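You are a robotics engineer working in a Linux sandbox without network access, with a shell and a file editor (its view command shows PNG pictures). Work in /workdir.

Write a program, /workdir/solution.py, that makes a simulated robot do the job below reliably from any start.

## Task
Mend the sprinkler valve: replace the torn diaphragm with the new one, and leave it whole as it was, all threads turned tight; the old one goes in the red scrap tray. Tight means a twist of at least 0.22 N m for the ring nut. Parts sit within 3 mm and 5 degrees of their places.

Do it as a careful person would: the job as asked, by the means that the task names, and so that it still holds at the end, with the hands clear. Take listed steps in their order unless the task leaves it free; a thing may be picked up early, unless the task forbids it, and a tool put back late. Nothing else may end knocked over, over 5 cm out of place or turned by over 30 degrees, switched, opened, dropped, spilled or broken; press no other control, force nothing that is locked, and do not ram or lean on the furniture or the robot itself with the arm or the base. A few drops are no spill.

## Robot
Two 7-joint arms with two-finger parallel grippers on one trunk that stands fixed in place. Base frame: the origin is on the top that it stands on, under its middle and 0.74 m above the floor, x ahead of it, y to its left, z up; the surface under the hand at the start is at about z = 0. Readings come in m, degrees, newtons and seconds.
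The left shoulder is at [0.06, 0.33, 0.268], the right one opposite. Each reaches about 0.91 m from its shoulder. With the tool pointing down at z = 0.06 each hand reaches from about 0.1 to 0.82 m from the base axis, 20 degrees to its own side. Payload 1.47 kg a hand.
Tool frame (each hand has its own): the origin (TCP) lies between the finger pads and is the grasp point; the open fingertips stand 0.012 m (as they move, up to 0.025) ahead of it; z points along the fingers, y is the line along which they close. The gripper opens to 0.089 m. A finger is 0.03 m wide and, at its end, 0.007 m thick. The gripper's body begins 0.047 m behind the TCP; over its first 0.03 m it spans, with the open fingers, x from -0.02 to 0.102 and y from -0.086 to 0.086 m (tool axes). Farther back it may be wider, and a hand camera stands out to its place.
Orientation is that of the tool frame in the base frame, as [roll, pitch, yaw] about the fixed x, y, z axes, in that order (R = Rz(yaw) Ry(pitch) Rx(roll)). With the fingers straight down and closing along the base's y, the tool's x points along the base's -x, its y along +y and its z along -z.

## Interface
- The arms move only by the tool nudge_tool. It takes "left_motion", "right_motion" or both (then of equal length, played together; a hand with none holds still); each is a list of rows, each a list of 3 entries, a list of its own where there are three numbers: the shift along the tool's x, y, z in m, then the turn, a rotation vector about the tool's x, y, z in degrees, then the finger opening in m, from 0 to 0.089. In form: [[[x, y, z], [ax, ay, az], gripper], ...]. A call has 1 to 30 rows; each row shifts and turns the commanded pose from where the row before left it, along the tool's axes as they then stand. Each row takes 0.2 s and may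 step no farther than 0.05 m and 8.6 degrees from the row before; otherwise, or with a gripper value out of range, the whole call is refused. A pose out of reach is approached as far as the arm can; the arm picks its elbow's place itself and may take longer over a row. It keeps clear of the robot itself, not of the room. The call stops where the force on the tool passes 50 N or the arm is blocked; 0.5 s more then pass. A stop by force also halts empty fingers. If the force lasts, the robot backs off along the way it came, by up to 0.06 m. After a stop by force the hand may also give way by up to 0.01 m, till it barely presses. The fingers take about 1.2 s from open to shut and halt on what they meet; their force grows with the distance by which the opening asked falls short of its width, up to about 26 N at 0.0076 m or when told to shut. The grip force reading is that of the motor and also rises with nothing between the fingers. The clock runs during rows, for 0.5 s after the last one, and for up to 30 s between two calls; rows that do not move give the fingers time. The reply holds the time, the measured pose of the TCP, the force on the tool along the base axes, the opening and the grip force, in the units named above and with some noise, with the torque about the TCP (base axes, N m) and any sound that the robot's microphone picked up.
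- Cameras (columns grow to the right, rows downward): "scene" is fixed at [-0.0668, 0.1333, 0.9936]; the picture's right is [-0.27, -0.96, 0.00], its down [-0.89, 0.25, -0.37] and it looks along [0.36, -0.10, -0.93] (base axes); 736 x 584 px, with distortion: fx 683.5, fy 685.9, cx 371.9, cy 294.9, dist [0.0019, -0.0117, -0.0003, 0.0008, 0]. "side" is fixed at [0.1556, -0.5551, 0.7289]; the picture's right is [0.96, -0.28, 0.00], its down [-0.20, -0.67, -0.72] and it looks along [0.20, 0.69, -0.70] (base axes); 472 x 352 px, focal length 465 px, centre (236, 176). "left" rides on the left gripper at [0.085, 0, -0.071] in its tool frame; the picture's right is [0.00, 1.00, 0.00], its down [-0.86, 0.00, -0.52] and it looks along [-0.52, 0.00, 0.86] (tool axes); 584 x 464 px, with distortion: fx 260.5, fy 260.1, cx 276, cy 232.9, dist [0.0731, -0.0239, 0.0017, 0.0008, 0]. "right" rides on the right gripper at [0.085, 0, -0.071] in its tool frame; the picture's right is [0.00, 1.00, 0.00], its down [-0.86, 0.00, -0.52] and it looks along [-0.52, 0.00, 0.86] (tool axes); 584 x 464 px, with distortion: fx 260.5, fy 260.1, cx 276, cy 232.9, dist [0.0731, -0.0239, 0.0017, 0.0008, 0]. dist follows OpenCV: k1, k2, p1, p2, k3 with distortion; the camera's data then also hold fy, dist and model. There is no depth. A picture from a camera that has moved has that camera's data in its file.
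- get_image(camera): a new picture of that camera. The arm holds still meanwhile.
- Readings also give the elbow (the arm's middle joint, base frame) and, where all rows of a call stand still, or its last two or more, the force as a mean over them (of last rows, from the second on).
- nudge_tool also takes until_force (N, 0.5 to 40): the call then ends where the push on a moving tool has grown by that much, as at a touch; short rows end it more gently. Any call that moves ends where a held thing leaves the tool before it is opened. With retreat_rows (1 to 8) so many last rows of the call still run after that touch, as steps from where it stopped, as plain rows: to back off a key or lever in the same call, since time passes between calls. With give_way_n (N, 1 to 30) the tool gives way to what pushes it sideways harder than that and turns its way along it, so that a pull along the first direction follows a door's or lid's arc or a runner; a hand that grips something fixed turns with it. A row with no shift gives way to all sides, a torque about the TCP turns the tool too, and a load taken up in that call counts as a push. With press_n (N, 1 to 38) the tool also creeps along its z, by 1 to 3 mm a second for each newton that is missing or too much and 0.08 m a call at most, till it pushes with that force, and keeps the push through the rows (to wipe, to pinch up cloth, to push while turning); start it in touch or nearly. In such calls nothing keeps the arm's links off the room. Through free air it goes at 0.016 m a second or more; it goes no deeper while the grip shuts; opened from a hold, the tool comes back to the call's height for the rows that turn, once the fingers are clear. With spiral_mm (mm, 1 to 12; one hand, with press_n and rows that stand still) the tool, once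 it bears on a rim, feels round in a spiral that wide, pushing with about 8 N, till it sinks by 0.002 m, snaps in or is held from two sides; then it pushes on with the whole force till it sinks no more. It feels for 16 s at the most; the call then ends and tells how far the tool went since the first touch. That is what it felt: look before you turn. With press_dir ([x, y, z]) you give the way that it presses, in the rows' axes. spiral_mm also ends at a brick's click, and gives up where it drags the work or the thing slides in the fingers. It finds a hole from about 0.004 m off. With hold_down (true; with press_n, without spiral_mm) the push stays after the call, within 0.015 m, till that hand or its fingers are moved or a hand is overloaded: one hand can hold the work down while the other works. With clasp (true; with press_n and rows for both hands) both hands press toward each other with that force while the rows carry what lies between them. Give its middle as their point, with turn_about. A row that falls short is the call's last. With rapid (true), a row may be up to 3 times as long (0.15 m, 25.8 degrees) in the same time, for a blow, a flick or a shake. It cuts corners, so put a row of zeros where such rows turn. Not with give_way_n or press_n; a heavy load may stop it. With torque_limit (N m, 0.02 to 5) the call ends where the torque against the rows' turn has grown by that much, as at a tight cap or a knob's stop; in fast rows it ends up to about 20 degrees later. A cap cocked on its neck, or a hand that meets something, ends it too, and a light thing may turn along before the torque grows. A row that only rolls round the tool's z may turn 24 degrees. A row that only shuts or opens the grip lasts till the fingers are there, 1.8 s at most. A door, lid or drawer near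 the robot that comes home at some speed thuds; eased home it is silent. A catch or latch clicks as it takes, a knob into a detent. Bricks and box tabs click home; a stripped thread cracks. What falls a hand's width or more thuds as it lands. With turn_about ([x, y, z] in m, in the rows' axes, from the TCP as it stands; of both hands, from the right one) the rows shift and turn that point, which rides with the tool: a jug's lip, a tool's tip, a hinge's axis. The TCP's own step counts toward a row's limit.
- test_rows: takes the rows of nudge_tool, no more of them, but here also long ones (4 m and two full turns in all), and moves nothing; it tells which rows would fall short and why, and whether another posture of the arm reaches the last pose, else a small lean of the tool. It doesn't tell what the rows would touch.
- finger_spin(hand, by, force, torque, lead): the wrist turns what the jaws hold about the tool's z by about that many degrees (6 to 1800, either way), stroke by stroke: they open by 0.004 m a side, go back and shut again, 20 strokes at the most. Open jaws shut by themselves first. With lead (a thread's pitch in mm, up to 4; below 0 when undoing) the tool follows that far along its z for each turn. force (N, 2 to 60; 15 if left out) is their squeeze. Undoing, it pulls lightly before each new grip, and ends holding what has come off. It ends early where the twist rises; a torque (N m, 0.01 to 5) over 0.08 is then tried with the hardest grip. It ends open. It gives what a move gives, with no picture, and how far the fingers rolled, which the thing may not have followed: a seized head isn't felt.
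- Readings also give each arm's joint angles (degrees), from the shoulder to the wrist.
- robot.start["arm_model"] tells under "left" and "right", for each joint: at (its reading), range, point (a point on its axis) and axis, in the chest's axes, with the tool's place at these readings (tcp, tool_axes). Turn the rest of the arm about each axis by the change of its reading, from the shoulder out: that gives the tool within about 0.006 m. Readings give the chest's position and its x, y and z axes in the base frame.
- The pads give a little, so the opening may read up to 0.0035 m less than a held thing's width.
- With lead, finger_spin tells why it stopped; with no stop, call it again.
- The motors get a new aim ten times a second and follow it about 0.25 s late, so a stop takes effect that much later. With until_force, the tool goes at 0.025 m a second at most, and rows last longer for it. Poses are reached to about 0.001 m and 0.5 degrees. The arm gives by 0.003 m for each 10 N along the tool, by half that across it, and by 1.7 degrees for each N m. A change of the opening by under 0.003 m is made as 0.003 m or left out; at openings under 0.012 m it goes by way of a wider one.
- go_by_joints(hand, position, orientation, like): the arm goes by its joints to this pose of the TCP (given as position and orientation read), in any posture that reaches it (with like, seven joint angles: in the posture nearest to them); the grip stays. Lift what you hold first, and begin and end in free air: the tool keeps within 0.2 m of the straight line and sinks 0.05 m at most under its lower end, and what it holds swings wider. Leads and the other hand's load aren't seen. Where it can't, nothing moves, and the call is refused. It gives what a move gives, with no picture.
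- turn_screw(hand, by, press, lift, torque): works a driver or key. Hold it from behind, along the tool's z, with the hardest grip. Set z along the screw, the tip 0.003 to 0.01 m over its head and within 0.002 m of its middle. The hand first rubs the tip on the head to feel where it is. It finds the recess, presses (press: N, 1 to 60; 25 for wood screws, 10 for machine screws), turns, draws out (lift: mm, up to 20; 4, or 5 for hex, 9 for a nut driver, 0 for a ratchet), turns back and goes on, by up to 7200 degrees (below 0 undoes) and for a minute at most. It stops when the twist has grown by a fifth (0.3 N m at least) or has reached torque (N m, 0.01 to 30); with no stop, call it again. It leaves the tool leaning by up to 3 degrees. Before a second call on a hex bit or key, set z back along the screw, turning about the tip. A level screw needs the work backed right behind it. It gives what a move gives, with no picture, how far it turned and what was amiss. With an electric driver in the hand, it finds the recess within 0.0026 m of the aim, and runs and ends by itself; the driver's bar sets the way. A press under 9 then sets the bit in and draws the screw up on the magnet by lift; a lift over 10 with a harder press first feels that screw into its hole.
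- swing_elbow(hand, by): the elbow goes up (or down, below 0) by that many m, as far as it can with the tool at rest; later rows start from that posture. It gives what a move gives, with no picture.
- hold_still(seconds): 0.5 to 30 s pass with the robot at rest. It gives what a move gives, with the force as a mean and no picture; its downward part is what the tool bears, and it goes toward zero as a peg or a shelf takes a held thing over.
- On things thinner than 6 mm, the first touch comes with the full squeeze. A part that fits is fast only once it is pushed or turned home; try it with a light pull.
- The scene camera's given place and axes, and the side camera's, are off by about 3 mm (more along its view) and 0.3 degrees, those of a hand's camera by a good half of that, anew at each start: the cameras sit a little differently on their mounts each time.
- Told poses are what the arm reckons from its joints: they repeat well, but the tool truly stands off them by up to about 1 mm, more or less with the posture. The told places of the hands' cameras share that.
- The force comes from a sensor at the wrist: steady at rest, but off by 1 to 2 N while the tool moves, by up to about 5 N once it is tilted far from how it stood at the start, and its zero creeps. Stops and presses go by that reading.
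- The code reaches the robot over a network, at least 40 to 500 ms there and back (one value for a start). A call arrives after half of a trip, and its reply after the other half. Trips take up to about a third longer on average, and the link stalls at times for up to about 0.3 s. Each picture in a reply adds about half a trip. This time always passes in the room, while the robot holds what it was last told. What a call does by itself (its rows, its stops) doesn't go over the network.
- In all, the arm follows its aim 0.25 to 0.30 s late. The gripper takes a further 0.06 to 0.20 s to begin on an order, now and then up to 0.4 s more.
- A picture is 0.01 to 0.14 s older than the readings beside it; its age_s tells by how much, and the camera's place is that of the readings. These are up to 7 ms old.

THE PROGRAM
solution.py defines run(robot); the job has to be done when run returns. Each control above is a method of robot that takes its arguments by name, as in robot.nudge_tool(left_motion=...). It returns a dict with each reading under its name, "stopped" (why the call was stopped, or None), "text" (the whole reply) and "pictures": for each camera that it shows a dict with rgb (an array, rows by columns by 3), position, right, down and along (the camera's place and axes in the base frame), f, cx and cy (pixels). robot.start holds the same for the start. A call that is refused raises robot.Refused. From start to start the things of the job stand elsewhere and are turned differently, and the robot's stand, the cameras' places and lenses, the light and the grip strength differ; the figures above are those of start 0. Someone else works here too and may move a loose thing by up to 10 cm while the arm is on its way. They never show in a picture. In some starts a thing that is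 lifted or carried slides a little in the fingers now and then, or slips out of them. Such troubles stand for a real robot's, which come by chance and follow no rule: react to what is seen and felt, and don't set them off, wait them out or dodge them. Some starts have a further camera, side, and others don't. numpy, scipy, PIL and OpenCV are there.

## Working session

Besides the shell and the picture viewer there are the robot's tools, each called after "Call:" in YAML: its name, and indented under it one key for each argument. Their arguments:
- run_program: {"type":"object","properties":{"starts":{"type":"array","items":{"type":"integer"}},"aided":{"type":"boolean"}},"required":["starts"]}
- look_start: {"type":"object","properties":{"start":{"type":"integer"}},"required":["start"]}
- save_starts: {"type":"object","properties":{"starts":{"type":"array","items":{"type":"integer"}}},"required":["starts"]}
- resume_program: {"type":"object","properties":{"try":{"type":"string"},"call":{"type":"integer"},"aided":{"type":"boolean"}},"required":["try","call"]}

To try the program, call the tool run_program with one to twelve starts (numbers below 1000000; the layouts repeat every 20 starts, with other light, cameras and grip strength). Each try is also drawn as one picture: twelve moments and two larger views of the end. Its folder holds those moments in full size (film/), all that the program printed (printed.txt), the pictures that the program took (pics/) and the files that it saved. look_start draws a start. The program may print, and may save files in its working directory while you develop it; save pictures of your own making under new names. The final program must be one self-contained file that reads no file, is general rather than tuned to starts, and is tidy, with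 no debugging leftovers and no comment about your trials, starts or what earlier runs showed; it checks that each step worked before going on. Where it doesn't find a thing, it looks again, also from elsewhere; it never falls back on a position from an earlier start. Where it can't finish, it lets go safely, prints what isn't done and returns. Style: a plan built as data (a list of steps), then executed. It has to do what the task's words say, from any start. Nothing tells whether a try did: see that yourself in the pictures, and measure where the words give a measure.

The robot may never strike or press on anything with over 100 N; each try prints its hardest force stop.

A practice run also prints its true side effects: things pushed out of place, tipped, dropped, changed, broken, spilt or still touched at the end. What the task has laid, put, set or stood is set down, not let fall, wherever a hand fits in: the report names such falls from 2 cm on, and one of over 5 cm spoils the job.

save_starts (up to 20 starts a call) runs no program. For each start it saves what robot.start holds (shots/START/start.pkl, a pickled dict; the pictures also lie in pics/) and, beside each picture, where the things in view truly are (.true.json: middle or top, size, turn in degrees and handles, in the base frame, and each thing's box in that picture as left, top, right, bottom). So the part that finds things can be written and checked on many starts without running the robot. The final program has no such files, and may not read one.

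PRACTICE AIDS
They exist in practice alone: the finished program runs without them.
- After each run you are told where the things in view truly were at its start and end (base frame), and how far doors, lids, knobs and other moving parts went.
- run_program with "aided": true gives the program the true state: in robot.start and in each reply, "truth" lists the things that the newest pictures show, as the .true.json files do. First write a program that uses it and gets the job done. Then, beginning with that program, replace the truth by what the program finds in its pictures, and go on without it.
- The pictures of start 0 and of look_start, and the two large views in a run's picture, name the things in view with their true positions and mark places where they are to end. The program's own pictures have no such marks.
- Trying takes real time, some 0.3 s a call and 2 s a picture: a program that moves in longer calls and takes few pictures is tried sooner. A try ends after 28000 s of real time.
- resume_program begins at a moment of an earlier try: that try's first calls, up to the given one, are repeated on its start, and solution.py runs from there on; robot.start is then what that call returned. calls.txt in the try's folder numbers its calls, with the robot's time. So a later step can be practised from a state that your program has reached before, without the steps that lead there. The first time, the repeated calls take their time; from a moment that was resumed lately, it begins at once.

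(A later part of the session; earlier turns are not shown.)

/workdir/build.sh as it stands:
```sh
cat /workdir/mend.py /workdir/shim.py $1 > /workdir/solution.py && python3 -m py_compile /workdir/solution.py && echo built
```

```bash
cd /workdir && sed -n 325,645p mend.py
```

```text
def relief(solids):
    heights = np.zeros(GRID.shape[:2], np.float32)
    for _, corners in sorted(solids, key=lambda solid: solid[1][:, 2].max()):
        outline = cv2.convexHull(np.int32(np.column_stack(cell(corners)[::-1])))
        cv2.fillConvexPoly(heights, outline, float(corners[:, 2].max()) + 0.005)
    return heights


def lowest(heights, points, pose):
    """The lowest height of the TCP, over the pose's place, at which points on the tool clear the heights."""
    offsets = points @ pose.axes().T
    return float(np.max(heights[cell(offsets + pose.place)] - offsets[:, 2]))


class Table:
    """Where the table has been seen bare. Whatever else stands there counts as a steep, tall obstacle."""

    def __init__(self):
        self.bare = np.zeros(GRID.shape[:2], bool)
        self.top = self.bare

    def add(self, view, solids):
        view.ignore([])
        self.bare |= (view.sample("wood", GRID) > 0.5) & (distance_from(view.eye) < 1.5 * view.eye[2])
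        self.bare |= cv2.dilate(relief(solids), disc(0.012)) > 0
        joined = cv2.morphologyEx(np.uint8(self.bare), cv2.MORPH_CLOSE, disc(0.008))
        joined = cv2.morphologyEx(joined, cv2.MORPH_OPEN, disc(0.008))
        _, labels = cv2.connectedComponents(joined)
        self.top = labels == 1 + np.argmax(np.append(np.bincount(labels.ravel())[1:], 0))

    def heights(self, solids, margin):
        unknown = np.minimum(2.7 * depth_inside(~self.top), 0.275)
        return cv2.dilate(np.maximum(unknown, relief(solids)), disc(margin))


# ---------------------------------------------------------------------------------------------
# Moving

class Pose(NamedTuple):
    """A pose of the TCP. The heading is the way to the hand's camera; with no lean the fingers point down."""
    place: np.ndarray
    heading: float
    lean: float = 0.0

    def axes(self):
        return turn("z", self.heading) @ turn("y", self.lean) @ np.diag([1.0, -1.0, -1.0])

    def at(self, height):
        return self._replace(place=self.place * FLAT + height * UP)

    def raised(self, rise):
        return self._replace(place=self.place + rise * UP)


def between(start, end, step, swing):
    count = max(1, math.ceil(np.linalg.norm(end.place - start.place) / step),
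                math.ceil((abs(end.heading - start.heading) + abs(end.lean - start.lean)) / swing))
    return [Pose(*(a + (b - a) * i / count for a, b in zip(start, end))) for i in range(1, count + 1)]


def through(start, route, step, swing):
    return [pose for a, b in zip([start] + route, route) for pose in between(a, b, step, swing)]


class Hand:
    """One arm. It keeps track of the commanded pose, since the rows are steps from there."""

    def __init__(self, robot, name):
        self.robot, self.name = robot, name
        self.side = 1 if name == "left" else -1
        self.camera_shift = np.zeros(3)
        self.load = None            # the thing in the fingers
        self.load_foot = None       # its foot, in the tool's axes
        self.read(robot.start)
        self.opening = min(self.width, 0.089)
        self.pose = Pose(self.place, self.outward(self.place) + self.side * robot.start[name + "_joint angles"][6])
        self.aim_where_it_is()

    def read(self, reply):
        self.place = np.array(reply[self.name + "_position"])
        self.axes = Rotation.from_euler("xyz", reply[self.name + "_orientation"], degrees=True).as_matrix()
        self.width = reply[self.name + "_grip_width"]
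        self.force = np.array(reply[self.name + "_wrist_force"])
        return reply

    def aim_where_it_is(self):
        heading = math.degrees(math.atan2(self.axes[0, 1], -self.axes[1, 1]))
        heading += 360 * round((self.pose.heading - heading) / 360)
        self.pose, self.aim_axes = Pose(self.place, heading, self.pose.lean), self.axes

    def outward(self, place):
        """The heading at a place that leaves the wrist's last joint in the middle of its range."""
        x, y, _ = place - SHOULDERS[self.name]
        return math.degrees(math.atan2(y, x))

    def headings(self, place, liked=None):
        """The headings that the wrist allows at a place, beginning with the one that is liked."""
        outward = self.outward(place)
        liked = outward + np.clip((self.pose.heading if liked is None else liked) - outward, -135, 135)
        allowed = [liked + angle for angle in range(-300, 301, 15) if abs(liked + angle - outward) < 166]
        return sorted(allowed, key=lambda heading: abs(heading - liked) + 360 * (abs(heading - outward) > 140))

    def rows(self, poses):
        rows, place, axes = [], self.pose.place, self.aim_axes
        for pose in poses:
            spin = Rotation.from_matrix(axes.T @ pose.axes()).as_rotvec(degrees=True)
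            rows.append([(axes.T @ (pose.place - place)).tolist(), spin.tolist(), self.opening])
            place, axes = pose.place, pose.axes()
        return {self.name + "_motion": rows}

    def reaches(self, route):
        return "every row is in reach" in self.robot.test_rows(**self.rows(through(self.pose, route, 1.0, 120)))["text"]

    def follow(self, route, step=0.035, swing=8.0, **limits):
        """Move through the poses. Tells whether one of the limits ended the move."""
        poses = through(self.pose, route, step, swing)
        for first in range(0, len(poses), 30):
            part = poses[first:first + 30]
            stopped = self.read(self.robot.nudge_tool(**self.rows(part), **limits))["stopped"]
            self.pose, self.aim_axes = part[-1], part[-1].axes()
            miss = Rotation.from_matrix(self.axes @ self.aim_axes.T).as_rotvec()
            short = np.linalg.norm(self.place - self.pose.place) > 0.008 or np.linalg.norm(miss) > 0.1
            if stopped or short:
                self.pose = min(part, key=lambda pose: np.linalg.norm(pose.axes() - self.axes))
                self.aim_where_it_is()
            self.check_load()
            if stopped and limits:
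                return True
            if stopped or short:
                raise Retry("the arm did not get where it was sent")
        if not limits:
            self.pose = self.pose._replace(place=self.pose.place + 0.35 * (self.place - self.pose.place))
            self.aim_axes = Rotation.from_rotvec(0.35 * miss).as_matrix() @ self.aim_axes
        return False

    def lower(self, goal):
        """Go gently down onto a pose until something bears. Gives how far above the pose that was."""
        for _ in range(2):
            self.follow([goal.at(self.pose.place[2]), goal.raised(-0.004)], step=0.002, until_force=4)
            gap = self.place[2] - goal.place[2]
            if gap < 0.002:
                break
        return gap

    def set_opening(self, opening):
        if opening != self.opening:
            self.opening = opening
            self.read(self.robot.nudge_tool(**{self.name + "_motion": [[[0, 0, 0], [0, 0, 0], opening]]}))

    def holds(self, thing):
        return abs(self.width - thing.width) < 0.003

    def grip(self, thing):
        self.set_opening(0.0)
        return self.holds(thing)

    def load_pose(self):
        return self.place + self.axes @ self.load_foot

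    def check_load(self):
        if self.load and not self.holds(self.load):
            self.load.place, self.load.lost = self.load_pose() * FLAT, True
            self.load = None
            raise Retry("it slipped out of the fingers")

    def points(self, opening):
        """Points on the gripper and on what it holds, in the tool's axes."""
        if not self.load:
            return gripper_points(opening)
        upright = Pose(0, 0, self.pose.lean).axes()
        load = np.vstack([corners_of(self.load.shape), np.zeros(3)]) @ upright + self.load_foot
        return np.vstack([gripper_points(opening), load])

    def view(self):
        picture = self.robot.get_image(camera=self.name)["pictures"][self.name]
        gripper = posed(fingers(self.width), self.place, self.axes)
        if self.load:
            gripper += posed(self.load.shape, self.load_pose())
        return View(picture, self.axes @ self.camera_shift, gripper)


# ---------------------------------------------------------------------------------------------
# The job

class Job:
    def __init__(self, robot):
        self.robot = robot
        self.things = job_things()
        self.valve, self.tray, self.nut = (self.things[name] for name in ("valve", "tray", "ring nut"))
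        self.table = Table()
        self.hands = [Hand(robot, name) for name in SHOULDERS]
        self.main = self.hand = self.hands[0]
        self.stroke = None          # the headings between which the main hand turns the nut
        self.thread = 0.0           # how far the nut turned until it came off

    # What stands where

    def solids(self, without=None):
        known = [thing for thing in self.things.values() if not thing.lost and thing is not without
                 and thing is not self.hand.load]
        return ROBOT + [solid for thing in known for solid in thing.solids()]

    def put_valve_at(self, place):
        self.valve.shape, self.valve.place = BODY, place
        for part in self.things.values():
            if part.seated:
                part.place, part.lost = place + (NUT_TIGHT_AT if part is self.nut else part.seat) * UP, False

    def spot(self, thing, view):
        """Find a thing on the table in a picture, and note its place."""
        view.ignore(self.solids(without=thing))
        near = thing.place is not None
        zone = distance_from(thing.place) < 0.25 if near else distance_from(np.array([0.25, 0, 0])) < 0.5
        radius = np.linalg.norm(corners_of(thing.shape) * FLAT, axis=1).max() + 0.012
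        best = 0.0
        for quality, place, axes in view.search(thing, zone & self.table.top if near else zone):
            wood = view.share("wood", place, radius)
            if quality > 0.45 and wood > (0.6 if thing.colour == "coil" else 0.25) and quality * (1 + wood) > best:
                best, thing.place, thing.axes = quality * (1 + wood), place, axes
        thing.lost = not best
        self.table.add(view, self.solids())
        return not thing.lost

    def scene(self):
        return View(self.robot.get_image(camera="scene")["pictures"]["scene"])

    def views_around(self, place):
        """Pictures of a place and its surroundings, from more and more viewpoints."""
        hand = self.hand
        for away, angle in ((0.0, 0), (0.0, 120), (0.0, 240), (0.12, 0), (0.12, 120), (0.12, 240)):
            over = place * FLAT + turn("z", angle) @ [away, 0, 0] + (0.24 + away) * UP
            liked = hand.outward(over) + (hand.pose.heading + bool(angle) * 120 - hand.outward(over) + 180) % 360 - 180
            if self.approach([Pose(over, heading) for heading in hand.headings(over, liked)[:4]], 0.0, 0.089):
                yield hand.view()
        self.rest(hand)
        yield self.scene()

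    def seek(self, thing):
        if not any(self.spot(thing, view) for view in self.views_around(thing.place)):
            raise GiveUp("it is nowhere to be seen")

    # Getting there

    def rest(self, hand):
        place = np.array([0.28, 0.5 * hand.side, 0.4])
        twist = np.clip(hand.pose.heading - hand.outward(hand.pose.place), -90, 90)
        if hand.place[2] < 0.3:
            hand.follow([hand.pose.at(0.33)])
        hand.follow([Pose(place, hand.outward(place) + twist)])

    def use(self, hand):
        if hand is not self.hand:
            self.rest(self.hand)
            self.hand = hand

    def with_room(self, goals, opening, without=None):
        """Those poses at which the gripper fits: first the roomy ones, from which its camera sees the work."""
        points = gripper_points(opening)
        sight = np.linspace([0.015, 0.0, 0.022], [0.085, 0.0, -0.071], 12)
        tight, roomy = (self.table.heights(self.solids(without), margin) for margin in (0.004, 0.016))
        fitting = [goal for goal in goals if lowest(tight, points, goal) <= goal.place[2]]
        return sorted(fitting, key=lambda goal: lowest(roomy, np.vstack([points, sight]), goal) > goal.place[2])

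    def approach(self, goals, hover, opening):
        """Travel over all obstacles to above the first goal that the arm can reach, and give that goal."""
        hand = self.hand
        heights, points = self.table.heights(self.solids(), 0.012), hand.points(opening)
        for goal in goals:
            middle = (hand.pose.place + goal.place) / 2
            detour = goal._replace(place=np.array([max(middle[0], 0.26), middle[1], 0.0]))
            above = goal.at(max(goal.place[2] + hover, lowest(heights, points, goal) + 0.012))
            for way in ([goal], [detour, goal]):
                floors = [lowest(heights, points, pose) + 0.018 for pose in through(hand.pose, way, 0.01, 10)]
                height = max(floors + [above.place[2]])
                route = [hand.pose.at(max(height, hand.pose.place[2]))] + [pose.at(height) for pose in way]
                if hand.reaches(route + [goal]):
                    if height > hand.pose.place[2] + 0.002:
                        hand.follow(route[:1], step=0.02)
                    if not hand.load:
                        hand.opening = opening
                    hand.follow(route[1:])
                    hand.follow([above], step=0.025)
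                    return goal
        return None

    def grip_pose(self, part, heading, lean=0.0):
        tips = part.place + max(part.tips, 0.003 + 0.015 * abs(math.sin(math.radians(lean)))) * UP
        return Pose(tips - fingertip(part.width) * Pose(0, heading, lean).axes()[:, 2], heading, lean)

    def put_pose(self, place, heading):
        axes = Pose(0, heading, self.hand.pose.lean).axes()
        return Pose(place - axes @ self.hand.load_foot, heading, self.hand.pose.lean)

    # Taking and putting

    def take(self, part):
        """Get a part into the fingers and lift it a little."""
        if self.hand.load is part:
            return
        if part.lost:
            self.seek(part)
        goal = self.reach_into_valve(part) if part.seated else self.reach_for(part)
        hand = self.hand
        if not hand.grip(part):
            hand.set_opening(part.opening)
            hand.follow([goal.raised(0.05)], step=0.01)
            part.seated, part.lost = False, True
            raise Retry("the fingers did not close on it")
        hand.load, hand.load_foot = part, hand.axes.T @ (part.place - hand.place) * [1, 0, 1]
        part.seated = False
        hand.follow([hand.pose.raised(0.03)], step=0.005)

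    def reach_into_valve(self, part):
        self.use(self.main)
        goal = self.approach([self.grip_pose(part, self.stroke[0])], 0.02, part.opening)
        if not goal or self.hand.follow([goal], step=0.003, until_force=6):
            raise Retry("the fingers did not get down around it")
        return goal
```

```bash
cd /workdir && sh build.sh
```

```text
built
```

Call:
run_program:
  starts: [0,7,12,17]
  aided: true

```text
start 0: the program ran to its end; ended at 300 s after 174 calls; force stops 0; side effects: none; picture: runs/016_start0/film.png
truly, at the start (base frame, m): new diaphragm middle [0.185, -0.134, 0.014], turned 113.0 degrees; valve bonnet middle [0.33, 0.12, 0.107], turned -90.0 degrees; ring nut middle [0.33, 0.12, 0.082], turned -90.0 degrees; red scrap tray top [0.201, 0.051, 0.004], turned 56.0 degrees; leaflet middle [0.555, 0.246, 0.133], turned -80.0 degrees; red scrap tray middle [0.201, 0.051, 0.013], turned 56.0 degrees
truly, at the end (base frame, m): new diaphragm middle [0.331, 0.121, 0.084], turned 110.0 degrees; valve bonnet middle [0.33, 0.12, 0.107], turned -89.0 degrees; ring nut middle [0.33, 0.12, 0.089], turned 86.0 degrees; torn diaphragm middle [0.201, 0.051, 0.018], turned -90.0 degrees; red scrap tray top [0.201, 0.051, 0.004], turned 56.0 degrees; red scrap tray middle [0.201, 0.051, 0.013], turned 56.0 degrees; leaflet middle [0.555, 0.246, 0.133], turned -80.0 degrees
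insert new diaphragm: it is not where it was; trying again
Stopped at 'screw on ring nut': row 1 steps farther than a row can; nothing moved.
Not done: screw on ring nut, withdraw.

start 7: the program ran to its end; ended at 326 s after 177 calls; force stops 0; side effects: none; picture: runs/016_start7/film.png
truly, at the start (base frame, m): new diaphragm middle [0.245, -0.023, 0.014], turned -110.0 degrees; valve bonnet middle [0.23, 0.17, 0.107], turned -90.0 degrees; ring nut middle [0.23, 0.17, 0.082], turned -90.0 degrees; red scrap tray top [0.114, -0.119, 0.004], turned -9.0 degrees; leaflet middle [0.475, 0.085, 0.133], turned -73.0 degrees
truly, at the end (base frame, m): new diaphragm middle [0.229, 0.17, 0.084], turned -110.0 degrees; valve bonnet middle [0.23, 0.169, 0.107], turned -92.0 degrees; ring nut middle [0.23, 0.17, 0.089], turned 90.0 degrees; torn diaphragm middle [0.114, -0.12, 0.018], turned -90.0 degrees; red scrap tray top [0.114, -0.119, 0.004], turned -9.0 degrees; leaflet middle [0.488, 0.087, 0.133], turned -75.0 degrees; red scrap tray middle [0.114, -0.119, 0.013], turned -9.0 degrees
set aside ring nut: something is in the way on the table; trying again
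Stopped at 'screw on ring nut': row 1 steps farther than a row can; nothing moved.
Not done: screw on ring nut, withdraw.

start 12: the program ran to its end; ended at 285 s after 181 calls; force stops 0; side effects: none; picture: runs/016_start12/film.png
truly, at the start (base frame, m): new diaphragm middle [0.327, 0.154, 0.014], turned -153.0 degrees; valve bonnet middle [0.23, 0.22, 0.107], turned -90.0 degrees; ring nut middle [0.23, 0.22, 0.082], turned -90.0 degrees; red scrap tray top [0.29, -0.05, 0.004], turned -90.0 degrees; leaflet middle [0.513, 0.301, 0.133], turned -86.0 degrees; red scrap tray middle [0.29, -0.05, 0.013], turned -90.0 degrees
truly, at the end (base frame, m): new diaphragm middle [0.229, 0.22, 0.084], turned -153.0 degrees; valve bonnet middle [0.23, 0.221, 0.107], turned -90.0 degrees; ring nut middle [0.23, 0.22, 0.089], turned -90.0 degrees; torn diaphragm middle [0.291, -0.05, 0.018], turned -89.0 degrees; red scrap tray top [0.29, -0.05, 0.004], turned -90.0 degrees; leaflet middle [0.513, 0.301, 0.133], turned -86.0 degrees; red scrap tray middle [0.29, -0.05, 0.013], turned -90.0 degrees
Stopped at 'screw on ring nut': row 1 steps farther than a row can; nothing moved.
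Not done: screw on ring nut, withdraw.

start 17: the program ran to its end; ended at 28 s after 15 calls; force stops 0; side effects: none; picture: runs/016_start17/film.png
truly, at the start (base frame, m): new diaphragm middle [0.061, -0.209, 0.014], turned 3.0 degrees; valve bonnet middle [0.18, 0.07, 0.107], turned -90.0 degrees; ring nut middle [0.18, 0.07, 0.082], turned -90.0 degrees; red scrap tray top [0.24, -0.2, 0.004], turned -90.0 degrees; leaflet middle [0.391, 0.101, 0.133], turned -96.0 degrees; red scrap tray middle [0.24, -0.2, 0.013], turned -90.0 degrees
truly, at the end (base frame, m): new diaphragm middle [0.061, -0.209, 0.014], turned 3.0 degrees; valve bonnet middle [0.18, 0.07, 0.107], turned -90.0 degrees; ring nut middle [0.18, 0.07, 0.082], turned -90.0 degrees; red scrap tray top [0.24, -0.2, 0.004], turned -90.0 degrees; leaflet middle [0.391, 0.101, 0.133], turned -96.0 degrees; red scrap tray middle [0.24, -0.2, 0.013], turned -90.0 degrees
Stopped at 'centre on valve': row 1 steps farther than a row can; nothing moved.
Not done: centre on valve, unscrew ring nut, set aside ring nut, set aside bonnet, set aside spring, scrap torn diaphragm, insert new diaphragm, inser
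```

```bash
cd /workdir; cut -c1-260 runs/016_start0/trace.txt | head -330
```

```text
STEP ('survey', None) call 0 t 0
    search green [('0.67', [0.331, 0.122, 0.0], [0.0, 0.0, 1.0])]
    spot ('valve', True, [0.331, 0.1222, 0.0])
    search red [('1.06', [0.202, 0.052, 0.0], [0.0, 0.0, 1.0]), ('1.06', [0.202, 0.052, 0.0], [0.0, 0.0, 1.0]), ('1.06', [0.202, 0.052, 0.0], [0.0, 0.0, 1.0])]
    spot ('tray', True, [0.2019, 0.052, 0.0])
    search blue [('1.09', [0.185, -0.134, 0.0], [0.0, 0.0, 1.0])]
    spot ('new diaphragm', True, [0.1853, -0.1336, 0.0])
      #1 t6 l 16r  p[0.2801, 0.4996, 0.4006] w0.0889 F[0.4, -0.2, 0.0] Tz0.00 j4,7 [119, -63]  
      #2 t10 r 16r  p[0.2798, -0.5004, 0.3997] w0.0889 F[0.0, 0.3, -0.2] Tz0.01 j4,7 [120, -75]  
      #3 pic scene [('iaphragm', [0.185, -0.134, 0.014], 0), ('e bonnet', [0.33, 0.12, 0.107], 0), ('ring nut', [0.33, 0.12, 0.082], 0)]
STEP ('centre_on_valve', None) call 3 t 10.0
      #6 t14 l 16r  p[0.3314, 0.1212, 0.1832] w0.0801 F[0.2, -0.1, 0.4] Tz0.00 j4,7 [145, 93]  
      #7 t15 l 1r  p[0.3312, 0.1216, 0.1833] w0.0801 F[0.4, 0.1, 0.3] Tz0.00 j4,7 [145, 92]  
    approach ('left', [0.331, 0.1222, 0.0983], 75, 112, 0.0)
      #8 pic left [('iaphragm', [0.185, -0.134, 0.014], 0), ('e bonnet', [0.33, 0.12, 0.107], 0), ('ring nut', [0.33, 0.12, 0.082], 0), ('rap tray', [0.201, 0.051, 0.013], 0)]
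    fit Q0.78 [0.33, 0.1197, 0.0] shift [-0.9, -2.4, 0.0]
      #10 t22 l 28r  p[0.3311, 0.1223, 0.1835] w0.0801 F[0.0, -0.6, 0.1] Tz0.01 j4,7 [146, -114]  
      #11 t23 l 1r  p[0.3311, 0.1222, 0.1835] w0.0801 F[-0.1, -0.5, 0.0] Tz0.00 j4,7 [146, -114]  
    approach ('left', [0.331, 0.1222, 0.0983], -149, -112, 0.0)
      #12 pic left [('iaphragm', [0.185, -0.134, 0.014], 0), ('e bonnet', [0.33, 0.12, 0.107], 0), ('ring nut', [0.33, 0.12, 0.082], 0), ('rap tray', [0.201, 0.051, 0.013], 0)]
    fit Q0.71 [0.3308, 0.1194, 0.0] shift [-0.2, -2.7, 0.0]
      #13 t25 l 5r  p[0.3304, 0.1196, 0.1829] w0.0801 F[-0.1, -0.2, 0.0] Tz0.00 j4,7 [146, -29]  
      #14 t30 l 22r {'until_force': 6} p[0.3303, 0.1197, 0.0975] w0.0801 F[0.4, -0.8, -0.3] Tz0.00 j4,7 [153, -28]  
      #15 t32 l 1r  p[0.3308, 0.1195, 0.0976] w0.0587 F[0.0, -0.4, 0.5] Tz0.01 j4,7 [153, -27]  
      #16 t34 l 1r  p[0.3308, 0.1195, 0.0976] w0.0748 F[0.0, -0.4, 0.1] Tz0.01 j4,7 [153, -27]  
      #17 t35 l 5r  p[0.3304, 0.1194, 0.0978] w0.0748 F[0.6, -0.1, 0.6] Tz0.01 j4,7 [153, -114]  
      #18 t36 l 1r {'until_force': 6} p[0.3306, 0.1193, 0.0979] w0.0748 F[0.6, -0.1, 0.6] Tz0.00 j4,7 [153, -114]  
      #19 t38 l 1r  p[0.3301, 0.12, 0.0979] w0.0587 F[-2.2, 0.9, 1.6] Tz0.03 j4,7 [153, -114]  
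      #20 t40 l 1r  p[0.3311, 0.1196, 0.0976] w0.0752 F[0.5, -0.1, 0.2] Tz0.00 j4,7 [153, -114]  
    centre_on_valve ('left', [0.3304, 0.1202, 0.0], 'cam', [0.3, 0.5, 0.0], [-149.0, 75.0])
STEP ('unscrew', 'ring nut') call 20 t 39.6
      #21 t40 l 1r {'torque_limit': 1.0} p[0.3311, 0.1196, 0.0976] w0.0752 F[0.5, -0.1, 0.2] Tz0.00 j4,7 [153, -114]  
      #22 t43 l 1r  p[0.3297, 0.1201, 0.0979] w0.0587 F[0.1, -0.6, 0.7] Tz0.02 j4,7 [153, -114]  
      #23 t48 l 23r {'torque_limit': 1.5} p[0.3304, 0.1205, 0.0998] w0.0587 F[0.9, -1.1, -3.0] Tz-0.01 j4,7 [153, 100]  
      #24 t50 l 5r {'until_force': 6} p[0.3304, 0.1204, 0.0998] w0.0587 F[0.0, 0.0, -0.4] Tz0.03 j4,7 [153, 100] stopped in row 4 (left hand): the force on the tool changed by as much as w 
      #25 t51 l 1r {'until_force': 20} p[0.3304, 0.1204, 0.0997] w0.0587 F[-2.0, 2.3, 3.0] Tz0.04 j4,7 [153, 100]  
      #26 t52 l 1r  p[0.3305, 0.1205, 0.0997] w0.0752 F[0.2, -0.3, 0.4] Tz0.00 j4,7 [153, 100]  
      #27 t55 l 11r {'torque_limit': 1.0} p[0.3306, 0.1201, 0.0999] w0.0752 F[0.8, -0.5, 0.3] Tz0.00 j4,7 [153, -114]  
      #28 t57 l 1r  p[0.3306, 0.1202, 0.1] w0.0587 F[0.5, -0.5, 0.7] Tz0.00 j4,7 [153, -114]  
      #29 t62 l 23r {'torque_limit': 1.5} p[0.3303, 0.1199, 0.1017] w0.0587 F[-0.1, -1.6, -2.4] Tz-0.04 j4,7 [152, 100]  
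      #30 t63 l 5r {'until_force': 6} p[0.3303, 0.1199, 0.1016] w0.0587 F[0.0, -0.3, 0.1] Tz-0.01 j4,7 [152, 100] stopped in row 1 (left hand): the force on the tool changed by as much as w 
      #31 t64 l 1r {'until_force': 20} p[0.3303, 0.1199, 0.1016] w0.0587 F[0.4, -0.4, 0.3] Tz0.00 j4,7 [152, 100]  
      #32 t65 l 1r  p[0.3307, 0.1205, 0.1016] w0.0748 F[0.5, -0.3, 0.4] Tz0.00 j4,7 [152, 101]  
      #33 t68 l 11r {'torque_limit': 1.0} p[0.3305, 0.1203, 0.1021] w0.0748 F[0.4, -0.5, 0.2] Tz0.00 j4,7 [153, -114]  
      #34 t70 l 1r  p[0.3311, 0.1203, 0.102] w0.0587 F[0.9, -0.6, 0.6] Tz0.00 j4,7 [153, -114]  
      #35 t76 l 23r {'torque_limit': 1.5} p[0.33, 0.1194, 0.1041] w0.0587 F[1.2, -3.5, -4.0] Tz-0.01 j4,7 [152, 101]  
      #36 t76 l 5r {'until_force': 6} p[0.3301, 0.1194, 0.104] w0.0587 F[-4.7, 1.1, 3.7] Tz-0.04 j4,7 [152, 101] stopped in row 1 (left hand): the force on the tool changed by as much as w 
      #37 t77 l 1r {'until_force': 20} p[0.3301, 0.1194, 0.1039] w0.0587 F[0.5, -5.6, -1.5] Tz0.04 j4,7 [152, 100]  
      #38 t80 l 1r  p[0.3302, 0.1194, 0.1038] w0.0752 F[0.6, -0.8, 0.5] Tz0.00 j4,7 [152, 100]  
      #39 t82 l 11r {'torque_limit': 1.0} p[0.3307, 0.1211, 0.1032] w0.0752 F[0.6, -0.6, 0.7] Tz0.00 j4,7 [153, -114]  
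      #40 t85 l 1r  p[0.3312, 0.1206, 0.1047] w0.0587 F[-0.4, 0.1, 3.0] Tz-0.01 j4,7 [153, -114]  
      #41 t90 l 23r {'torque_limit': 1.5} p[0.3302, 0.1191, 0.1067] w0.0587 F[-0.9, -6.4, -1.8] Tz-0.05 j4,7 [152, 100]  
      #42 t91 l 5r {'until_force': 6} p[0.3302, 0.1192, 0.1067] w0.0587 F[-1.1, -3.6, -0.1] Tz0.04 j4,7 [152, 100] stopped in row 1 (left hand): the force on the tool changed by as much as w 
      #43 t92 l 1r {'until_force': 20} p[0.3302, 0.1191, 0.1066] w0.0587 F[-4.1, -7.3, 1.6] Tz-0.04 j4,7 [152, 100]  
      #44 t94 l 1r  p[0.3301, 0.1191, 0.1066] w0.0752 F[0.6, -0.7, -0.2] Tz-0.01 j4,7 [152, 100]  
      #45 t96 l 11r {'torque_limit': 1.0} p[0.3309, 0.1223, 0.1055] w0.0752 F[0.3, -0.5, 0.4] Tz0.00 j4,7 [153, -114]  
      #46 t98 l 1r  p[0.3315, 0.1207, 0.1065] w0.0587 F[1.3, -3.8, 1.3] Tz0.02 j4,7 [153, -114]  
      #47 t104 l 23r {'torque_limit': 1.5} p[0.3299, 0.1191, 0.1079] w0.0587 F[-1.7, -7.6, -0.5] Tz0.00 j4,7 [152, 100]  
      #48 t106 l 5r {'until_force': 6} p[0.3312, 0.1208, 0.1119] w0.0587 F[-0.6, -2.3, 0.3] Tz0.01 j4,7 [152, 100]  
      #49 t108 l 6r {'until_force': 6} p[0.3314, 0.1219, 0.1246] w0.0587 F[0.3, -0.4, 0.3] Tz-0.01 j4,7 [151, 99]  
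STEP ('set_aside', 'ring nut') call 49 t 107.5
      #51 t109 l 4r  p[0.3308, 0.122, 0.1846] w0.0587 F[0.5, -0.4, -0.1] Tz-0.01 j4,7 [146, 98]  
      #52 t112 l 12r  p[0.457, -0.0433, 0.1832] w0.0587 F[0.2, -0.3, 0.2] Tz-0.01 j4,7 [103, 39]  
      #53 t114 l 6r  p[0.4563, -0.0437, 0.0455] w0.0587 F[0.6, -0.3, 0.2] Tz0.00 j4,7 [110, 45]  
    approach ('left', [0.456, -0.044, 0.0263], -15, 28, 0.0)
      #54 t118 l 13r {'until_force': 4} p[0.4571, -0.0438, 0.0264] w0.0587 F[0.0, -0.3, 0.8] Tz0.01 j4,7 [109, 46] stopped in row 13 (left hand): the force on the tool changed by as much as  
    lower ('gap 0.1', 'xy err', [1.1, 0.2], 'foot', [0.0, 0.0, 26.3])
      #55 t119 l 1r  p[0.4569, -0.0432, 0.0262] w0.0748 F[0.1, -0.3, 0.3] Tz0.01 j4,7 [110, 46]  
      #56 t120 l 3r  p[0.4566, -0.0428, 0.0714] w0.0748 F[0.4, -0.6, 0.4] Tz-0.02 j4,7 [109, 44]  
      #57 pic left [('iaphragm', [0.185, -0.134, 0.014], 0), ('e bonnet', [0.33, 0.12, 0.107], 0), ('ring nut', [0.458, -0.044, 0.01], 0), ('rap tray', [0.201, 0.051, 0.013], 0)]
    search grey [('0.74', [0.46, -0.044, 0.0], [0.0, 0.0, 1.0])]
    spot ('ring nut', True, [0.4603, -0.044, 0.0])
STEP ('set_aside', 'bonnet') call 57 t 120.2
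      #59 t123 l 6r  p[0.4568, -0.0434, 0.182] w0.0748 F[0.8, -0.3, -0.1] Tz0.00 j4,7 [103, 38]  
      #60 t127 l 17r  p[0.3297, 0.1202, 0.1814] w0.0420 F[0.3, -0.7, 0.3] Tz0.00 j4,7 [146, -124]  
      #61 t128 l 1r  p[0.3305, 0.1201, 0.1748] w0.0420 F[0.5, -0.7, 0.7] Tz0.00 j4,7 [147, -124]  
    approach ('left', [0.3304, 0.1202, 0.138], -149, -112, 0.0)
      #62 t131 l 13r {'until_force': 6} p[0.3308, 0.1205, 0.1382] w0.0420 F[0.2, -0.3, 0.3] Tz0.00 j4,7 [150, -124]  
      #63 t133 l 1r  p[0.3309, 0.1208, 0.1389] w0.0235 F[0.8, -0.3, 0.4] Tz0.00 j4,7 [150, -123]  
      #64 t135 l 6r  p[0.331, 0.1204, 0.1683] w0.0235 F[0.2, -0.5, -0.2] Tz0.00 j4,7 [147, -124]  
      #66 t136 l 1r  p[0.3306, 0.1204, 0.1865] w0.0235 F[0.5, -0.6, -0.6] Tz0.01 j4,7 [146, -124]  
      #67 t137 l 3r  p[0.4334, 0.1045, 0.1852] w0.0235 F[0.3, -0.4, -0.5] Tz0.00 j4,7 [128, -120]  
      #68 t139 l 5r  p[0.4327, 0.1044, 0.0836] w0.0235 F[0.6, -0.7, -0.4] Tz0.01 j4,7 [135, -113]  
    approach ('left', [0.4328, 0.1045, 0.0639], -149, -118, 0.0)
      #69 t142 l 13r {'until_force': 4} p[0.433, 0.105, 0.063] w0.0235 F[0.7, -0.5, 0.9] Tz0.01 j4,7 [136, -111] stopped in row 13 (left hand): the force on the tool changed by as much as  
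    lower ('gap -0.9', 'xy err', [0.2, 0.5], 'foot', [1.0, -0.0, 63.9])
      #70 t144 l 1r  p[0.433, 0.105, 0.063] w0.0416 F[0.5, -0.7, 0.7] Tz0.01 j4,7 [136, -111]  
      #71 t145 l 3r  p[0.4331, 0.1053, 0.1081] w0.0416 F[0.2, -0.4, 0.7] Tz0.00 j4,7 [134, -116]  
      #72 pic left [('iaphragm', [0.185, -0.134, 0.014], 0), ('e spring', [0.33, 0.12, 0.087], 0), ('e bonnet', [0.432, 0.104, 0.032], 0), ('ring nut', [0.458, -0.044, 0.01], 0), ('iaphragm', [0.33, 0.12, 0.084], 0), ('rap tray', [0.201, 0.051, 0.013], 0)]
    search green [('0.88', [0.433, 0.104, 0.0], [0.0, 0.0, 1.0])]
    spot ('bonnet', True, [0.4328, 0.104, 0.0])
STEP ('set_aside', 'spring') call 72 t 144.8
      #74 t146 l 2r  p[0.4335, 0.1048, 0.1459] w0.0416 F[0.6, -1.0, 0.7] Tz0.00 j4,7 [132, -119]  
      #75 t148 l 3r  p[0.33, 0.1202, 0.1457] w0.0317 F[0.2, -0.8, 0.2] Tz0.00 j4,7 [150, -123]  
      #76 t149 l 1r  p[0.3305, 0.1201, 0.1406] w0.0317 F[0.4, -0.7, 0.5] Tz0.00 j4,7 [150, -123]  
    approach ('left', [0.3304, 0.1202, 0.1093], -149, -112, 0.0)
      #77 t152 l 11r {'until_force': 6} p[0.3303, 0.1208, 0.1088] w0.0317 F[-0.1, -0.6, 0.6] Tz0.01 j4,7 [152, -121]  
      #78 t153 l 1r  p[0.3303, 0.1207, 0.1089] w0.0156 F[-0.2, -0.5, 0.7] Tz0.01 j4,7 [152, -121]  
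      #79 t155 l 6r  p[0.331, 0.1202, 0.1396] w0.0156 F[0.3, -0.7, 0.6] Tz0.00 j4,7 [150, -122]  
      #81 t156 l 1r  p[0.3305, 0.12, 0.1527] w0.0156 F[0.4, -0.8, 0.4] Tz-0.01 j4,7 [149, -122]  
      #82 t158 l 4r  p[0.4246, 0.0325, 0.1521] w0.0156 F[0.6, -0.5, 0.4] Tz0.01 j4,7 [124, -91]  
      #83 t159 l 4r  p[0.4228, 0.0317, 0.0547] w0.0156 F[0.1, -0.3, 0.3] Tz0.01 j4,7 [128, -82]  
    approach ('left', [0.4242, 0.0322, 0.0349], -134, -95, 0.0)
      #84 t163 l 13r {'until_force': 4} p[0.4244, 0.0322, 0.0346] w0.0156 F[0.3, -0.3, 0.7] Tz0.01 j4,7 [128, -80] stopped in row 13 (left hand): the force on the tool changed by as much as  
    lower ('gap -0.3', 'xy err', [0.2, 0.0], 'foot', [0.2, -0.0, 34.9])
      #85 t164 l 1r  p[0.4244, 0.0322, 0.0346] w0.0319 F[0.4, -0.3, 0.4] Tz0.01 j4,7 [128, -80]  
      #86 t166 l 4r  p[0.424, 0.0328, 0.0797] w0.0319 F[0.5, -0.3, 0.2] Tz0.00 j4,7 [127, -85]  
      #87 pic left [('iaphragm', [0.185, -0.134, 0.014], 0), ('e spring', [0.424, 0.032, 0.013], 0), ('e bonnet', [0.432, 0.104, 0.032], 0), ('ring nut', [0.458, -0.044, 0.01], 0), ('iaphragm', [0.33, 0.12, 0.084], 0), ('rap tray', [0.201, 0.051, 0.013], 0)]
    search coil [('0.95', [0.424, 0.031, 0.0], [0.0, 0.0, 1.0]), ('0.44', [0.507, 0.028, 0.0], [0.0, 0.0, 1.0]), ('0.12', [0.276, 0.061, 0.0], [0.0, 0.0, 1.0])]
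    spot ('spring', True, [0.4244, 0.031, 0.0])
STEP ('scrap', 'torn diaphragm') call 87 t 165.5
      #89 t168 l 4r  p[0.4241, 0.0325, 0.1422] w0.0319 F[0.8, -0.7, 0.3] Tz0.01 j4,7 [124, -90]  
      #90 t169 l 4r  p[0.3309, 0.1202, 0.1422] w0.0260 F[0.4, -0.6, 0.2] Tz0.01 j4,7 [150, -124]  
      #91 t170 l 1r  p[0.3301, 0.1203, 0.1359] w0.0255 F[0.4, -0.4, 0.6] Tz0.01 j4,7 [150, -124]  
    approach ('left', [0.3304, 0.1202, 0.1089], -149, -112, 0.0)
      #92 t172 l 9r {'until_force': 6} p[0.3301, 0.1205, 0.109] w0.0255 F[0.5, -0.7, 0.6] Tz0.01 j4,7 [152, -122]  
      #93 t174 l 1r  p[0.3302, 0.1205, 0.109] w0.0084 F[0.5, -0.7, 0.6] Tz0.01 j4,7 [152, -122]  
      #94 t176 l 6r  p[0.3313, 0.1207, 0.1393] w0.0084 F[0.3, -0.4, 0.1] Tz0.00 j4,7 [150, -124]  
      #96 t177 l 1r  p[0.3307, 0.1209, 0.1433] w0.0084 F[0.2, -0.6, 0.3] Tz0.01 j4,7 [150, -124]  
      #97 t179 l 5r  p[0.2015, 0.0523, 0.1423] w0.0084 F[0.5, -0.2, -0.1] Tz0.01 j4,7 [154, -108]  
      #98 t180 l 2r  p[0.2015, 0.0516, 0.1131] w0.0084 F[0.6, -0.3, 0.0] Tz0.01 j4,7 [156, -108]  
    approach ('left', [0.2017, 0.0519, 0.043], -149, -86, 0.0)
      #99 pic left [('iaphragm', [0.185, -0.134, 0.014], 0), ('e spring', [0.424, 0.032, 0.013], 0), ('e bonnet', [0.432, 0.104, 0.032], 0), ('ring nut', [0.458, -0.044, 0.01], 0), ('iaphragm', [0.201, 0.052, 0.087], 0), ('rap tray', [0.201, 0.051, 0.013], 0)]
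    search red [('0.98', [0.201, 0.051, 0.0], [0.0, 0.0, 1.0]), ('0.98', [0.201, 0.051, 0.0], [0.0, 0.0, 1.0]), ('0.62', [0.204, 0.037, 0.0], [0.0, 0.0, 1.0])]
    spot ('tray', True, [0.2013, 0.0506, 0.0])
      #100 t184 l 2r  p[0.2009, 0.0511, 0.0821] w0.0084 F[0.2, -0.6, 0.3] Tz0.01 j4,7 [158, -107]  
      #101 t189 l 23r {'until_force': 4} p[0.2016, 0.0502, 0.0428] w0.0084 F[0.0, -0.7, 1.0] Tz0.00 j4,7 [160, -101] stopped in row 23 (left hand): the force on the tool changed by as much as  
    lower ('gap -0.2', 'xy err', [0.4, -0.4], 'foot', [-0.1, -0.0, 39.0])
      #102 pic left [('iaphragm', [0.185, -0.134, 0.014], 0), ('e bonnet', [0.432, 0.104, 0.032], 0), ('ring nut', [0.458, -0.044, 0.01], 0), ('iaphragm', [0.201, 0.05, 0.018], 0), ('rap tray', [0.201, 0.051, 0.013], 0)]
      #103 t190 l 1r  p[0.2016, 0.0503, 0.0428] w0.0260 F[0.3, -0.3, 0.6] Tz0.00 j4,7 [160, -101]  
      #104 t192 l 3r  p[0.2014, 0.0506, 0.0879] w0.0260 F[0.2, -0.3, 0.2] Tz0.00 j4,7 [158, -106]  
      #105 pic left [('iaphragm', [0.185, -0.134, 0.014], 0), ('e bonnet', [0.432, 0.104, 0.032], 0), ('ring nut', [0.458, -0.044, 0.01], 0), ('iaphragm', [0.201, 0.051, 0.018], 0), ('rap tray', [0.201, 0.051, 0.013], 0)]
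    fit Q0.72 [0.2004, 0.0494, 0.004] shift [-0.9, -1.2, 0.0]
STEP ('insert', 'new diaphragm') call 105 t 191.8
      #107 t193 l 1r  p[0.2012, 0.0506, 0.0938] w0.0260 F[0.7, -0.7, 0.4] Tz0.01 j4,7 [158, -107]  
      #108 t195 l 6r  p[0.1853, -0.134, 0.0933] w0.0260 F[0.4, -0.4, 0.1] Tz0.01 j4,7 [123, -56]  
      #109 t196 l 1r  p[0.1853, -0.134, 0.0886] w0.0260 F[0.3, -0.3, 0.8] Tz0.01 j4,7 [124, -55]  
    approach ('left', [0.1853, -0.1336, 0.0389], -150, -75, 0)
      #110 pic left [('iaphragm', [0.216, -0.194, 0.014], 0), ('e spring', [0.424, 0.032, 0.013], 0), ('e bonnet', [0.432, 0.104, 0.032], 0), ('ring nut', [0.458, -0.044, 0.01], 0), ('iaphragm', [0.201, 0.051, 0.018], 0), ('rap tray', [0.201, 0.051, 0.013], 0)
    search blue [('0.91', [0.215, -0.194, 0.0], [0.0, 0.0, 1.0])]
    spot ('new diaphragm', True, [0.2152, -0.1941, 0.0])
insert new diaphragm: it is not where it was; trying again
      #112 t198 l 2r  p[0.2161, -0.1939, 0.0884] w0.0260 F[0.6, -0.2, -0.1] Tz-0.01 j4,7 [108, -55]  
      #113 t198 l 1r  p[0.2149, -0.194, 0.0898] w0.0260 F[0.2, -0.5, 0.1] Tz0.01 j4,7 [108, -54]  
    approach ('left', [0.2152, -0.1941, 0.0389], -150, -76, 0)
      #114 pic left [('iaphragm', [0.216, -0.194, 0.014], 0), ('e bonnet', [0.432, 0.104, 0.032], 0), ('ring nut', [0.458, -0.044, 0.01], 0), ('iaphragm', [0.201, 0.051, 0.018], 0), ('rap tray', [0.201, 0.051, 0.013], 0)]
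    search blue [('0.93', [0.216, -0.195, 0.0], [0.0, 0.0, 1.0])]
    spot ('new diaphragm', True, [0.2155, -0.1952, 0.0])
      #115 t202 l 14r {'until_force': 6} p[0.2152, -0.1948, 0.0384] w0.0260 F[0.6, -0.9, 0.5] Tz0.00 j4,7 [108, -52]  
      #116 pic left [('iaphragm', [0.216, -0.194, 0.014], 0), ('e bonnet', [0.432, 0.104, 0.032], 0), ('ring nut', [0.458, -0.044, 0.01], 0), ('iaphragm', [0.201, 0.051, 0.018], 0), ('rap tray', [0.201, 0.051, 0.013], 0)]
    fit Q0.58 [0.2153, -0.1954, 0.0] shift [-0.2, -0.2, 0.0]
      #117 t204 l 1r  p[0.2151, -0.1949, 0.0386] w0.0084 F[0.7, -0.9, 0.5] Tz0.00 j4,7 [108, -52]  
      #118 t206 l 6r  p[0.2151, -0.1951, 0.0684] w0.0084 F[0.7, -0.4, 0.3] Tz-0.01 j4,7 [108, -53]  
      #120 t208 l 4r  p[0.2158, -0.1956, 0.1429] w0.0084 F[0.6, -0.2, 0.9] Tz-0.01 j4,7 [104, -58]  
      #121 t210 l 10r  p[0.3303, 0.1208, 0.1429] w0.0084 F[0.0, -0.6, 0.5] Tz0.00 j4,7 [149, -128]  
      #122 t211 l 1r  p[0.33, 0.1195, 0.1365] w0.0084 F[0.6, -0.5, 0.2] Tz0.00 j4,7 [150, -127]  
    approach ('left', [0.3302, 0.1201, 0.1086], -149, -112, 0.0)
      #123 t215 l 17r {'until_force': 4} p[0.3302, 0.1202, 0.1088] w0.0084 F[0.5, -0.5, 0.7] Tz0.00 j4,7 [152, -126] stopped in row 17 (left hand): the force on the tool changed by as much as  
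    lower ('gap 0.2', 'xy err', [0.0, 0.1], 'foot', [-0.2, -0.0, 38.6])
      #124 t217 l 1r  p[0.3302, 0.1202, 0.1087] w0.0264 F[0.5, -0.5, 0.3] Tz0.00 j4,7 [152, -126]  
      #125 t218 l 3r  p[0.3295, 0.1196, 0.1544] w0.0264 F[0.4, -0.2, 0.5] Tz0.00 j4,7 [148, -127]  
STEP ('insert', 'spring') call 125 t 217.9
      #127 t220 l 4r  p[0.4252, 0.0304, 0.1422] w0.0323 F[0.9, -0.3, 0.5] Tz0.00 j4,7 [124, -88]  
      #128 t221 l 3r  p[0.4241, 0.0314, 0.0852] w0.0323 F[0.2, -0.4, 0.4] Tz0.00 j4,7 [127, -82]  
    approach ('left', [0.4244, 0.031, 0.0353], -134, -95, 0)
      #129 pic left [('iaphragm', [0.33, 0.121, 0.084], 0), ('e spring', [0.424, 0.032, 0.013], 0), ('e bonnet', [0.432, 0.104, 0.032], 0), ('ring nut', [0.458, -0.044, 0.01], 0), ('rap tray', [0.201, 0.051, 0.013], 0)]
    search coil [('0.95', [0.424, 0.031, 0.0], [0.0, 0.0, 1.0]), ('0.47', [0.507, 0.028, 0.0], [0.0, 0.0, 1.0]), ('0.22', [0.275, 0.062, 0.0], [0.0, 0.0, 1.0])]
    spot ('spring', True, [0.4244, 0.0313, 0.0])
      #130 t225 l 14r {'until_force': 6} p[0.4247, 0.0305, 0.0358] w0.0323 F[0.6, -0.5, 0.1] Tz0.00 j4,7 [127, -76]  
      #131 pic left [('iaphragm', [0.33, 0.121, 0.084], 0), ('e spring', [0.424, 0.032, 0.013], 0), ('e bonnet', [0.432, 0.104, 0.032], 0), ('ring nut', [0.458, -0.044, 0.01], 0), ('rap tray', [0.201, 0.051, 0.013], 0)]
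    fit Q0.75 [0.4238, 0.0309, 0.0] shift [-0.6, -0.3, 0.0]
      #132 t227 l 1r  p[0.4248, 0.0305, 0.0361] w0.0156 F[0.7, -0.4, 0.5] Tz0.00 j4,7 [128, -76]  
      #133 t229 l 7r  p[0.4246, 0.031, 0.0656] w0.0156 F[0.6, 0.0, 0.3] Tz-0.01 j4,7 [127, -79]  
      #135 t231 l 5r  p[0.4245, 0.0311, 0.1543] w0.0156 F[0.6, -0.1, 0.2] Tz0.00 j4,7 [123, -89]  
      #136 t232 l 4r  p[0.33, 0.1207, 0.1541] w0.0156 F[0.0, -0.1, 0.0] Tz0.00 j4,7 [148, -129]  
      #137 t233 l 1r  p[0.3303, 0.1204, 0.1483] w0.0156 F[0.5, -0.3, 0.3] Tz0.00 j4,7 [149, -129]  
    approach ('left', [0.3302, 0.1201, 0.1101], -149, -112, 0.0)
      #138 t238 l 23r {'until_force': 4} p[0.3308, 0.1199, 0.1104] w0.0156 F[0.1, -0.2, 0.6] Tz0.00 j4,7 [152, -127] stopped in row 23 (left hand): the force on the tool changed by as much as  
    lower ('gap 0.3', 'xy err', [0.6, -0.2], 'foot', [-0.2, 0.0, 36.1])
      #139 t240 l 1r  p[0.3308, 0.1199, 0.1104] w0.0319 F[0.4, -0.4, 0.2] Tz0.00 j4,7 [152, -127]  
      #140 t241 l 3r  p[0.3303, 0.1202, 0.1555] w0.0319 F[0.4, -0.4, 0.1] Tz0.00 j4,7 [148, -128]  
STEP ('insert', 'bonnet') call 140 t 240.9
      #142 t242 l 3r  p[0.4331, 0.1041, 0.1448] w0.0420 F[0.2, -0.5, 0.2] Tz0.00 j4,7 [131, -118]  
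      #143 t244 l 2r  p[0.4322, 0.1036, 0.1127] w0.0420 F[0.8, -0.3, 0.2] Tz0.01 j4,7 [134, -114]  
    approach ('left', [0.4328, 0.104, 0.063], -149, -118, 0)
      #144 pic left [('iaphragm', [0.331, 0.121, 0.084], 0), ('e spring', [0.331, 0.12, 0.087], 0), ('e bonnet', [0.432, 0.104, 0.032], 0), ('ring nut', [0.458, -0.044, 0.01], 0), ('rap tray', [0.201, 0.051, 0.013], 0)]
    search green [('0.90', [0.433, 0.104, 0.0], [0.0, 0.0, 1.0])]
    spot ('bonnet', True, [0.4327, 0.104, 0.0])
      #145 t247 l 14r {'until_force': 6} p[0.4329, 0.1043, 0.0636] w0.0420 F[0.6, -0.2, 0.3] Tz0.01 j4,7 [135, -107]  
      #146 pic left [('iaphragm', [0.331, 0.121, 0.084], 0), ('e spring', [0.331, 0.12, 0.087], 0), ('e bonnet', [0.432, 0.104, 0.032], 0), ('ring nut', [0.458, -0.044, 0.01], 0), ('rap tray', [0.201, 0.051, 0.013], 0)]
    fit Q0.83 [0.4325, 0.1041, 0.0] shift [-0.2, 0.1, 0.0]
      #147 t249 l 1r  p[0.4329, 0.1041, 0.0637] w0.0235 F[0.2, -0.1, 0.9] Tz0.00 j4,7 [135, -108]  
      #148 t251 l 6r  p[0.4328, 0.1041, 0.0939] w0.0235 F[0.7, 0.0, -0.7] Tz0.00 j4,7 [134, -112]  
      #150 t253 l 5r  p[0.432, 0.104, 0.1858] w0.0235 F[0.7, -0.2, -0.6] Tz0.00 j4,7 [128, -122]  
      #151 t254 l 3r  p[0.3299, 0.1205, 0.1845] w0.0235 F[0.3, 0.0, -0.7] Tz0.00 j4,7 [145, -130]  
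      #152 t255 l 1r  p[0.3304, 0.1202, 0.1794] w0.0235 F[0.4, -0.4, -0.5] Tz0.00 j4,7 [146, -129]  
    approach ('left', [0.3304, 0.1202, 0.1387], -149, -112, 0.0)
      #153 t261 l 24r {'until_force': 4} p[0.3314, 0.12, 0.1386] w0.0235 F[0.3, -0.1, 0.6] Tz0.00 j4,7 [150, -129] stopped in row 24 (left hand): the force on the tool changed by as much as  
    lower ('gap -0.1', 'xy err', [1.0, -0.2], 'foot', [-0.0, 0.0, 63.7])
      #154 t262 l 1r  p[0.3304, 0.1204, 0.1386] w0.0416 F[0.5, -0.6, 0.2] Tz0.00 j4,7 [150, -129]  
      #155 t264 l 3r  p[0.3303, 0.1202, 0.184] w0.0416 F[0.8, -0.5, 0.3] Tz0.00 j4,7 [145, -130]  
STEP ('screw_on', 'ring nut') call 155 t 263.6
      #157 t268 l 17r  p[0.4602, -0.0435, 0.1764] w0.0748 F[0.4, 0.1, 0.0] Tz0.00 j4,7 [101, 3]  
      #158 t270 l 5r  p[0.4604, -0.0446, 0.077] w0.0748 F[0.2, 0.0, 0.6] Tz0.01 j4,7 [106, -2]  
    approach ('left', [0.4603, -0.044, 0.0263], -15, 28, 0)
      #159 pic left [('iaphragm', [0.331, 0.121, 0.084], 0), ('e bonnet', [0.33, 0.12, 0.107], 0), ('ring nut', [0.458, -0.044, 0.01], 0), ('rap tray', [0.201, 0.051, 0.013], 0)]
    search grey [('0.75', [0.46, -0.045, 0.0], [0.0, 0.0, 1.0])]
    spot ('ring nut', True, [0.4601, -0.0445, 0.0])
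      #160 t274 l 14r {'until_force': 6} p[0.4601, -0.0446, 0.0263] w0.0748 F[0.2, -0.2, 0.1] Tz0.01 j4,7 [107, -4]  
      #161 pic left [('iaphragm', [0.331, 0.121, 0.084], 0), ('e bonnet', [0.33, 0.12, 0.107], 0), ('ring nut', [0.458, -0.044, 0.01], 0), ('rap tray', [0.201, 0.051, 0.013], 0)]
    fit Q0.59 [0.4605, -0.0446, 0.0] shift [0.4, -0.1, 0.0]
      #162 t276 l 1r  p[0.46, -0.0446, 0.0262] w0.0587 F[0.8, -0.7, 0.5] Tz0.00 j4,7 [107, -4]  
      #163 t278 l 6r  p[0.4599, -0.0441, 0.0563] w0.0587 F[0.7, -0.6, 0.0] Tz0.00 j4,7 [107, -3]  
      #165 t280 l 7r  p[0.4601, -0.0439, 0.1837] w0.0587 F[0.4, -0.7, 0.2] Tz0.00 j4,7 [101, 3]  
      #166 t284 l 17r  p[0.3303, 0.1202, 0.1834] w0.0587 F[0.5, -0.2, -0.1] Tz0.00 j4,7 [145, -130]  
      #167 t285 l 1r  p[0.3306, 0.1201, 0.1777] w0.0587 F[0.2, -0.6, 0.1] Tz0.00 j4,7 [146, -130]  
    approach ('left', [0.3304, 0.1202, 0.1062], -149, -112, 0.0)
      #168 t292 l 30r {'until_force': 4} p[0.3304, 0.1204, 0.1197] w0.0587 F[0.4, -0.6, 0.4] Tz0.00 j4,7 [151, -129]  
      #169 t294 l 9r {'until_force': 4} p[0.3298, 0.1198, 0.1057] w0.0587 F[0.6, -1.1, 0.9] Tz0.01 j4,7 [152, -128] stopped in row 9 (left hand): the force on the tool changed by as much as w 
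    lower ('gap -0.5', 'xy err', [-0.6, -0.4], 'foot', [0.0, -0.0, 26.2])
      #170 t296 l 1r  p[0.3299, 0.1205, 0.1059] w0.0748 F[0.6, -0.1, 0.3] Tz0.00 j4,7 [152, -128]  
      #171 t297 l 3r  p[0.3302, 0.1199, 0.1506] w0.0748 F[0.3, -0.3, 0.7] Tz0.00 j4,7 [148, -129]  
      #172 nudge_tool REFUSED row 1 steps farther than a row can; nothing moved
      #173 t298 l 1r  p[0.3306, 0.1198, 0.1509] w0.0889 F[0.3, -0.3, 0.6] Tz-0.01 j4,7 [148, -129]  
      #174 t300 l 5r  p[0.3296, 0.1198, 0.2997] w0.0889 F[0.4, -0.2, 0.4] Tz0.00 j4,7 [130, -129]  
Stopped at 'screw on ring nut': row 1 steps farther than a row can; nothing moved.
Not done: screw on ring nut, withdraw.
```

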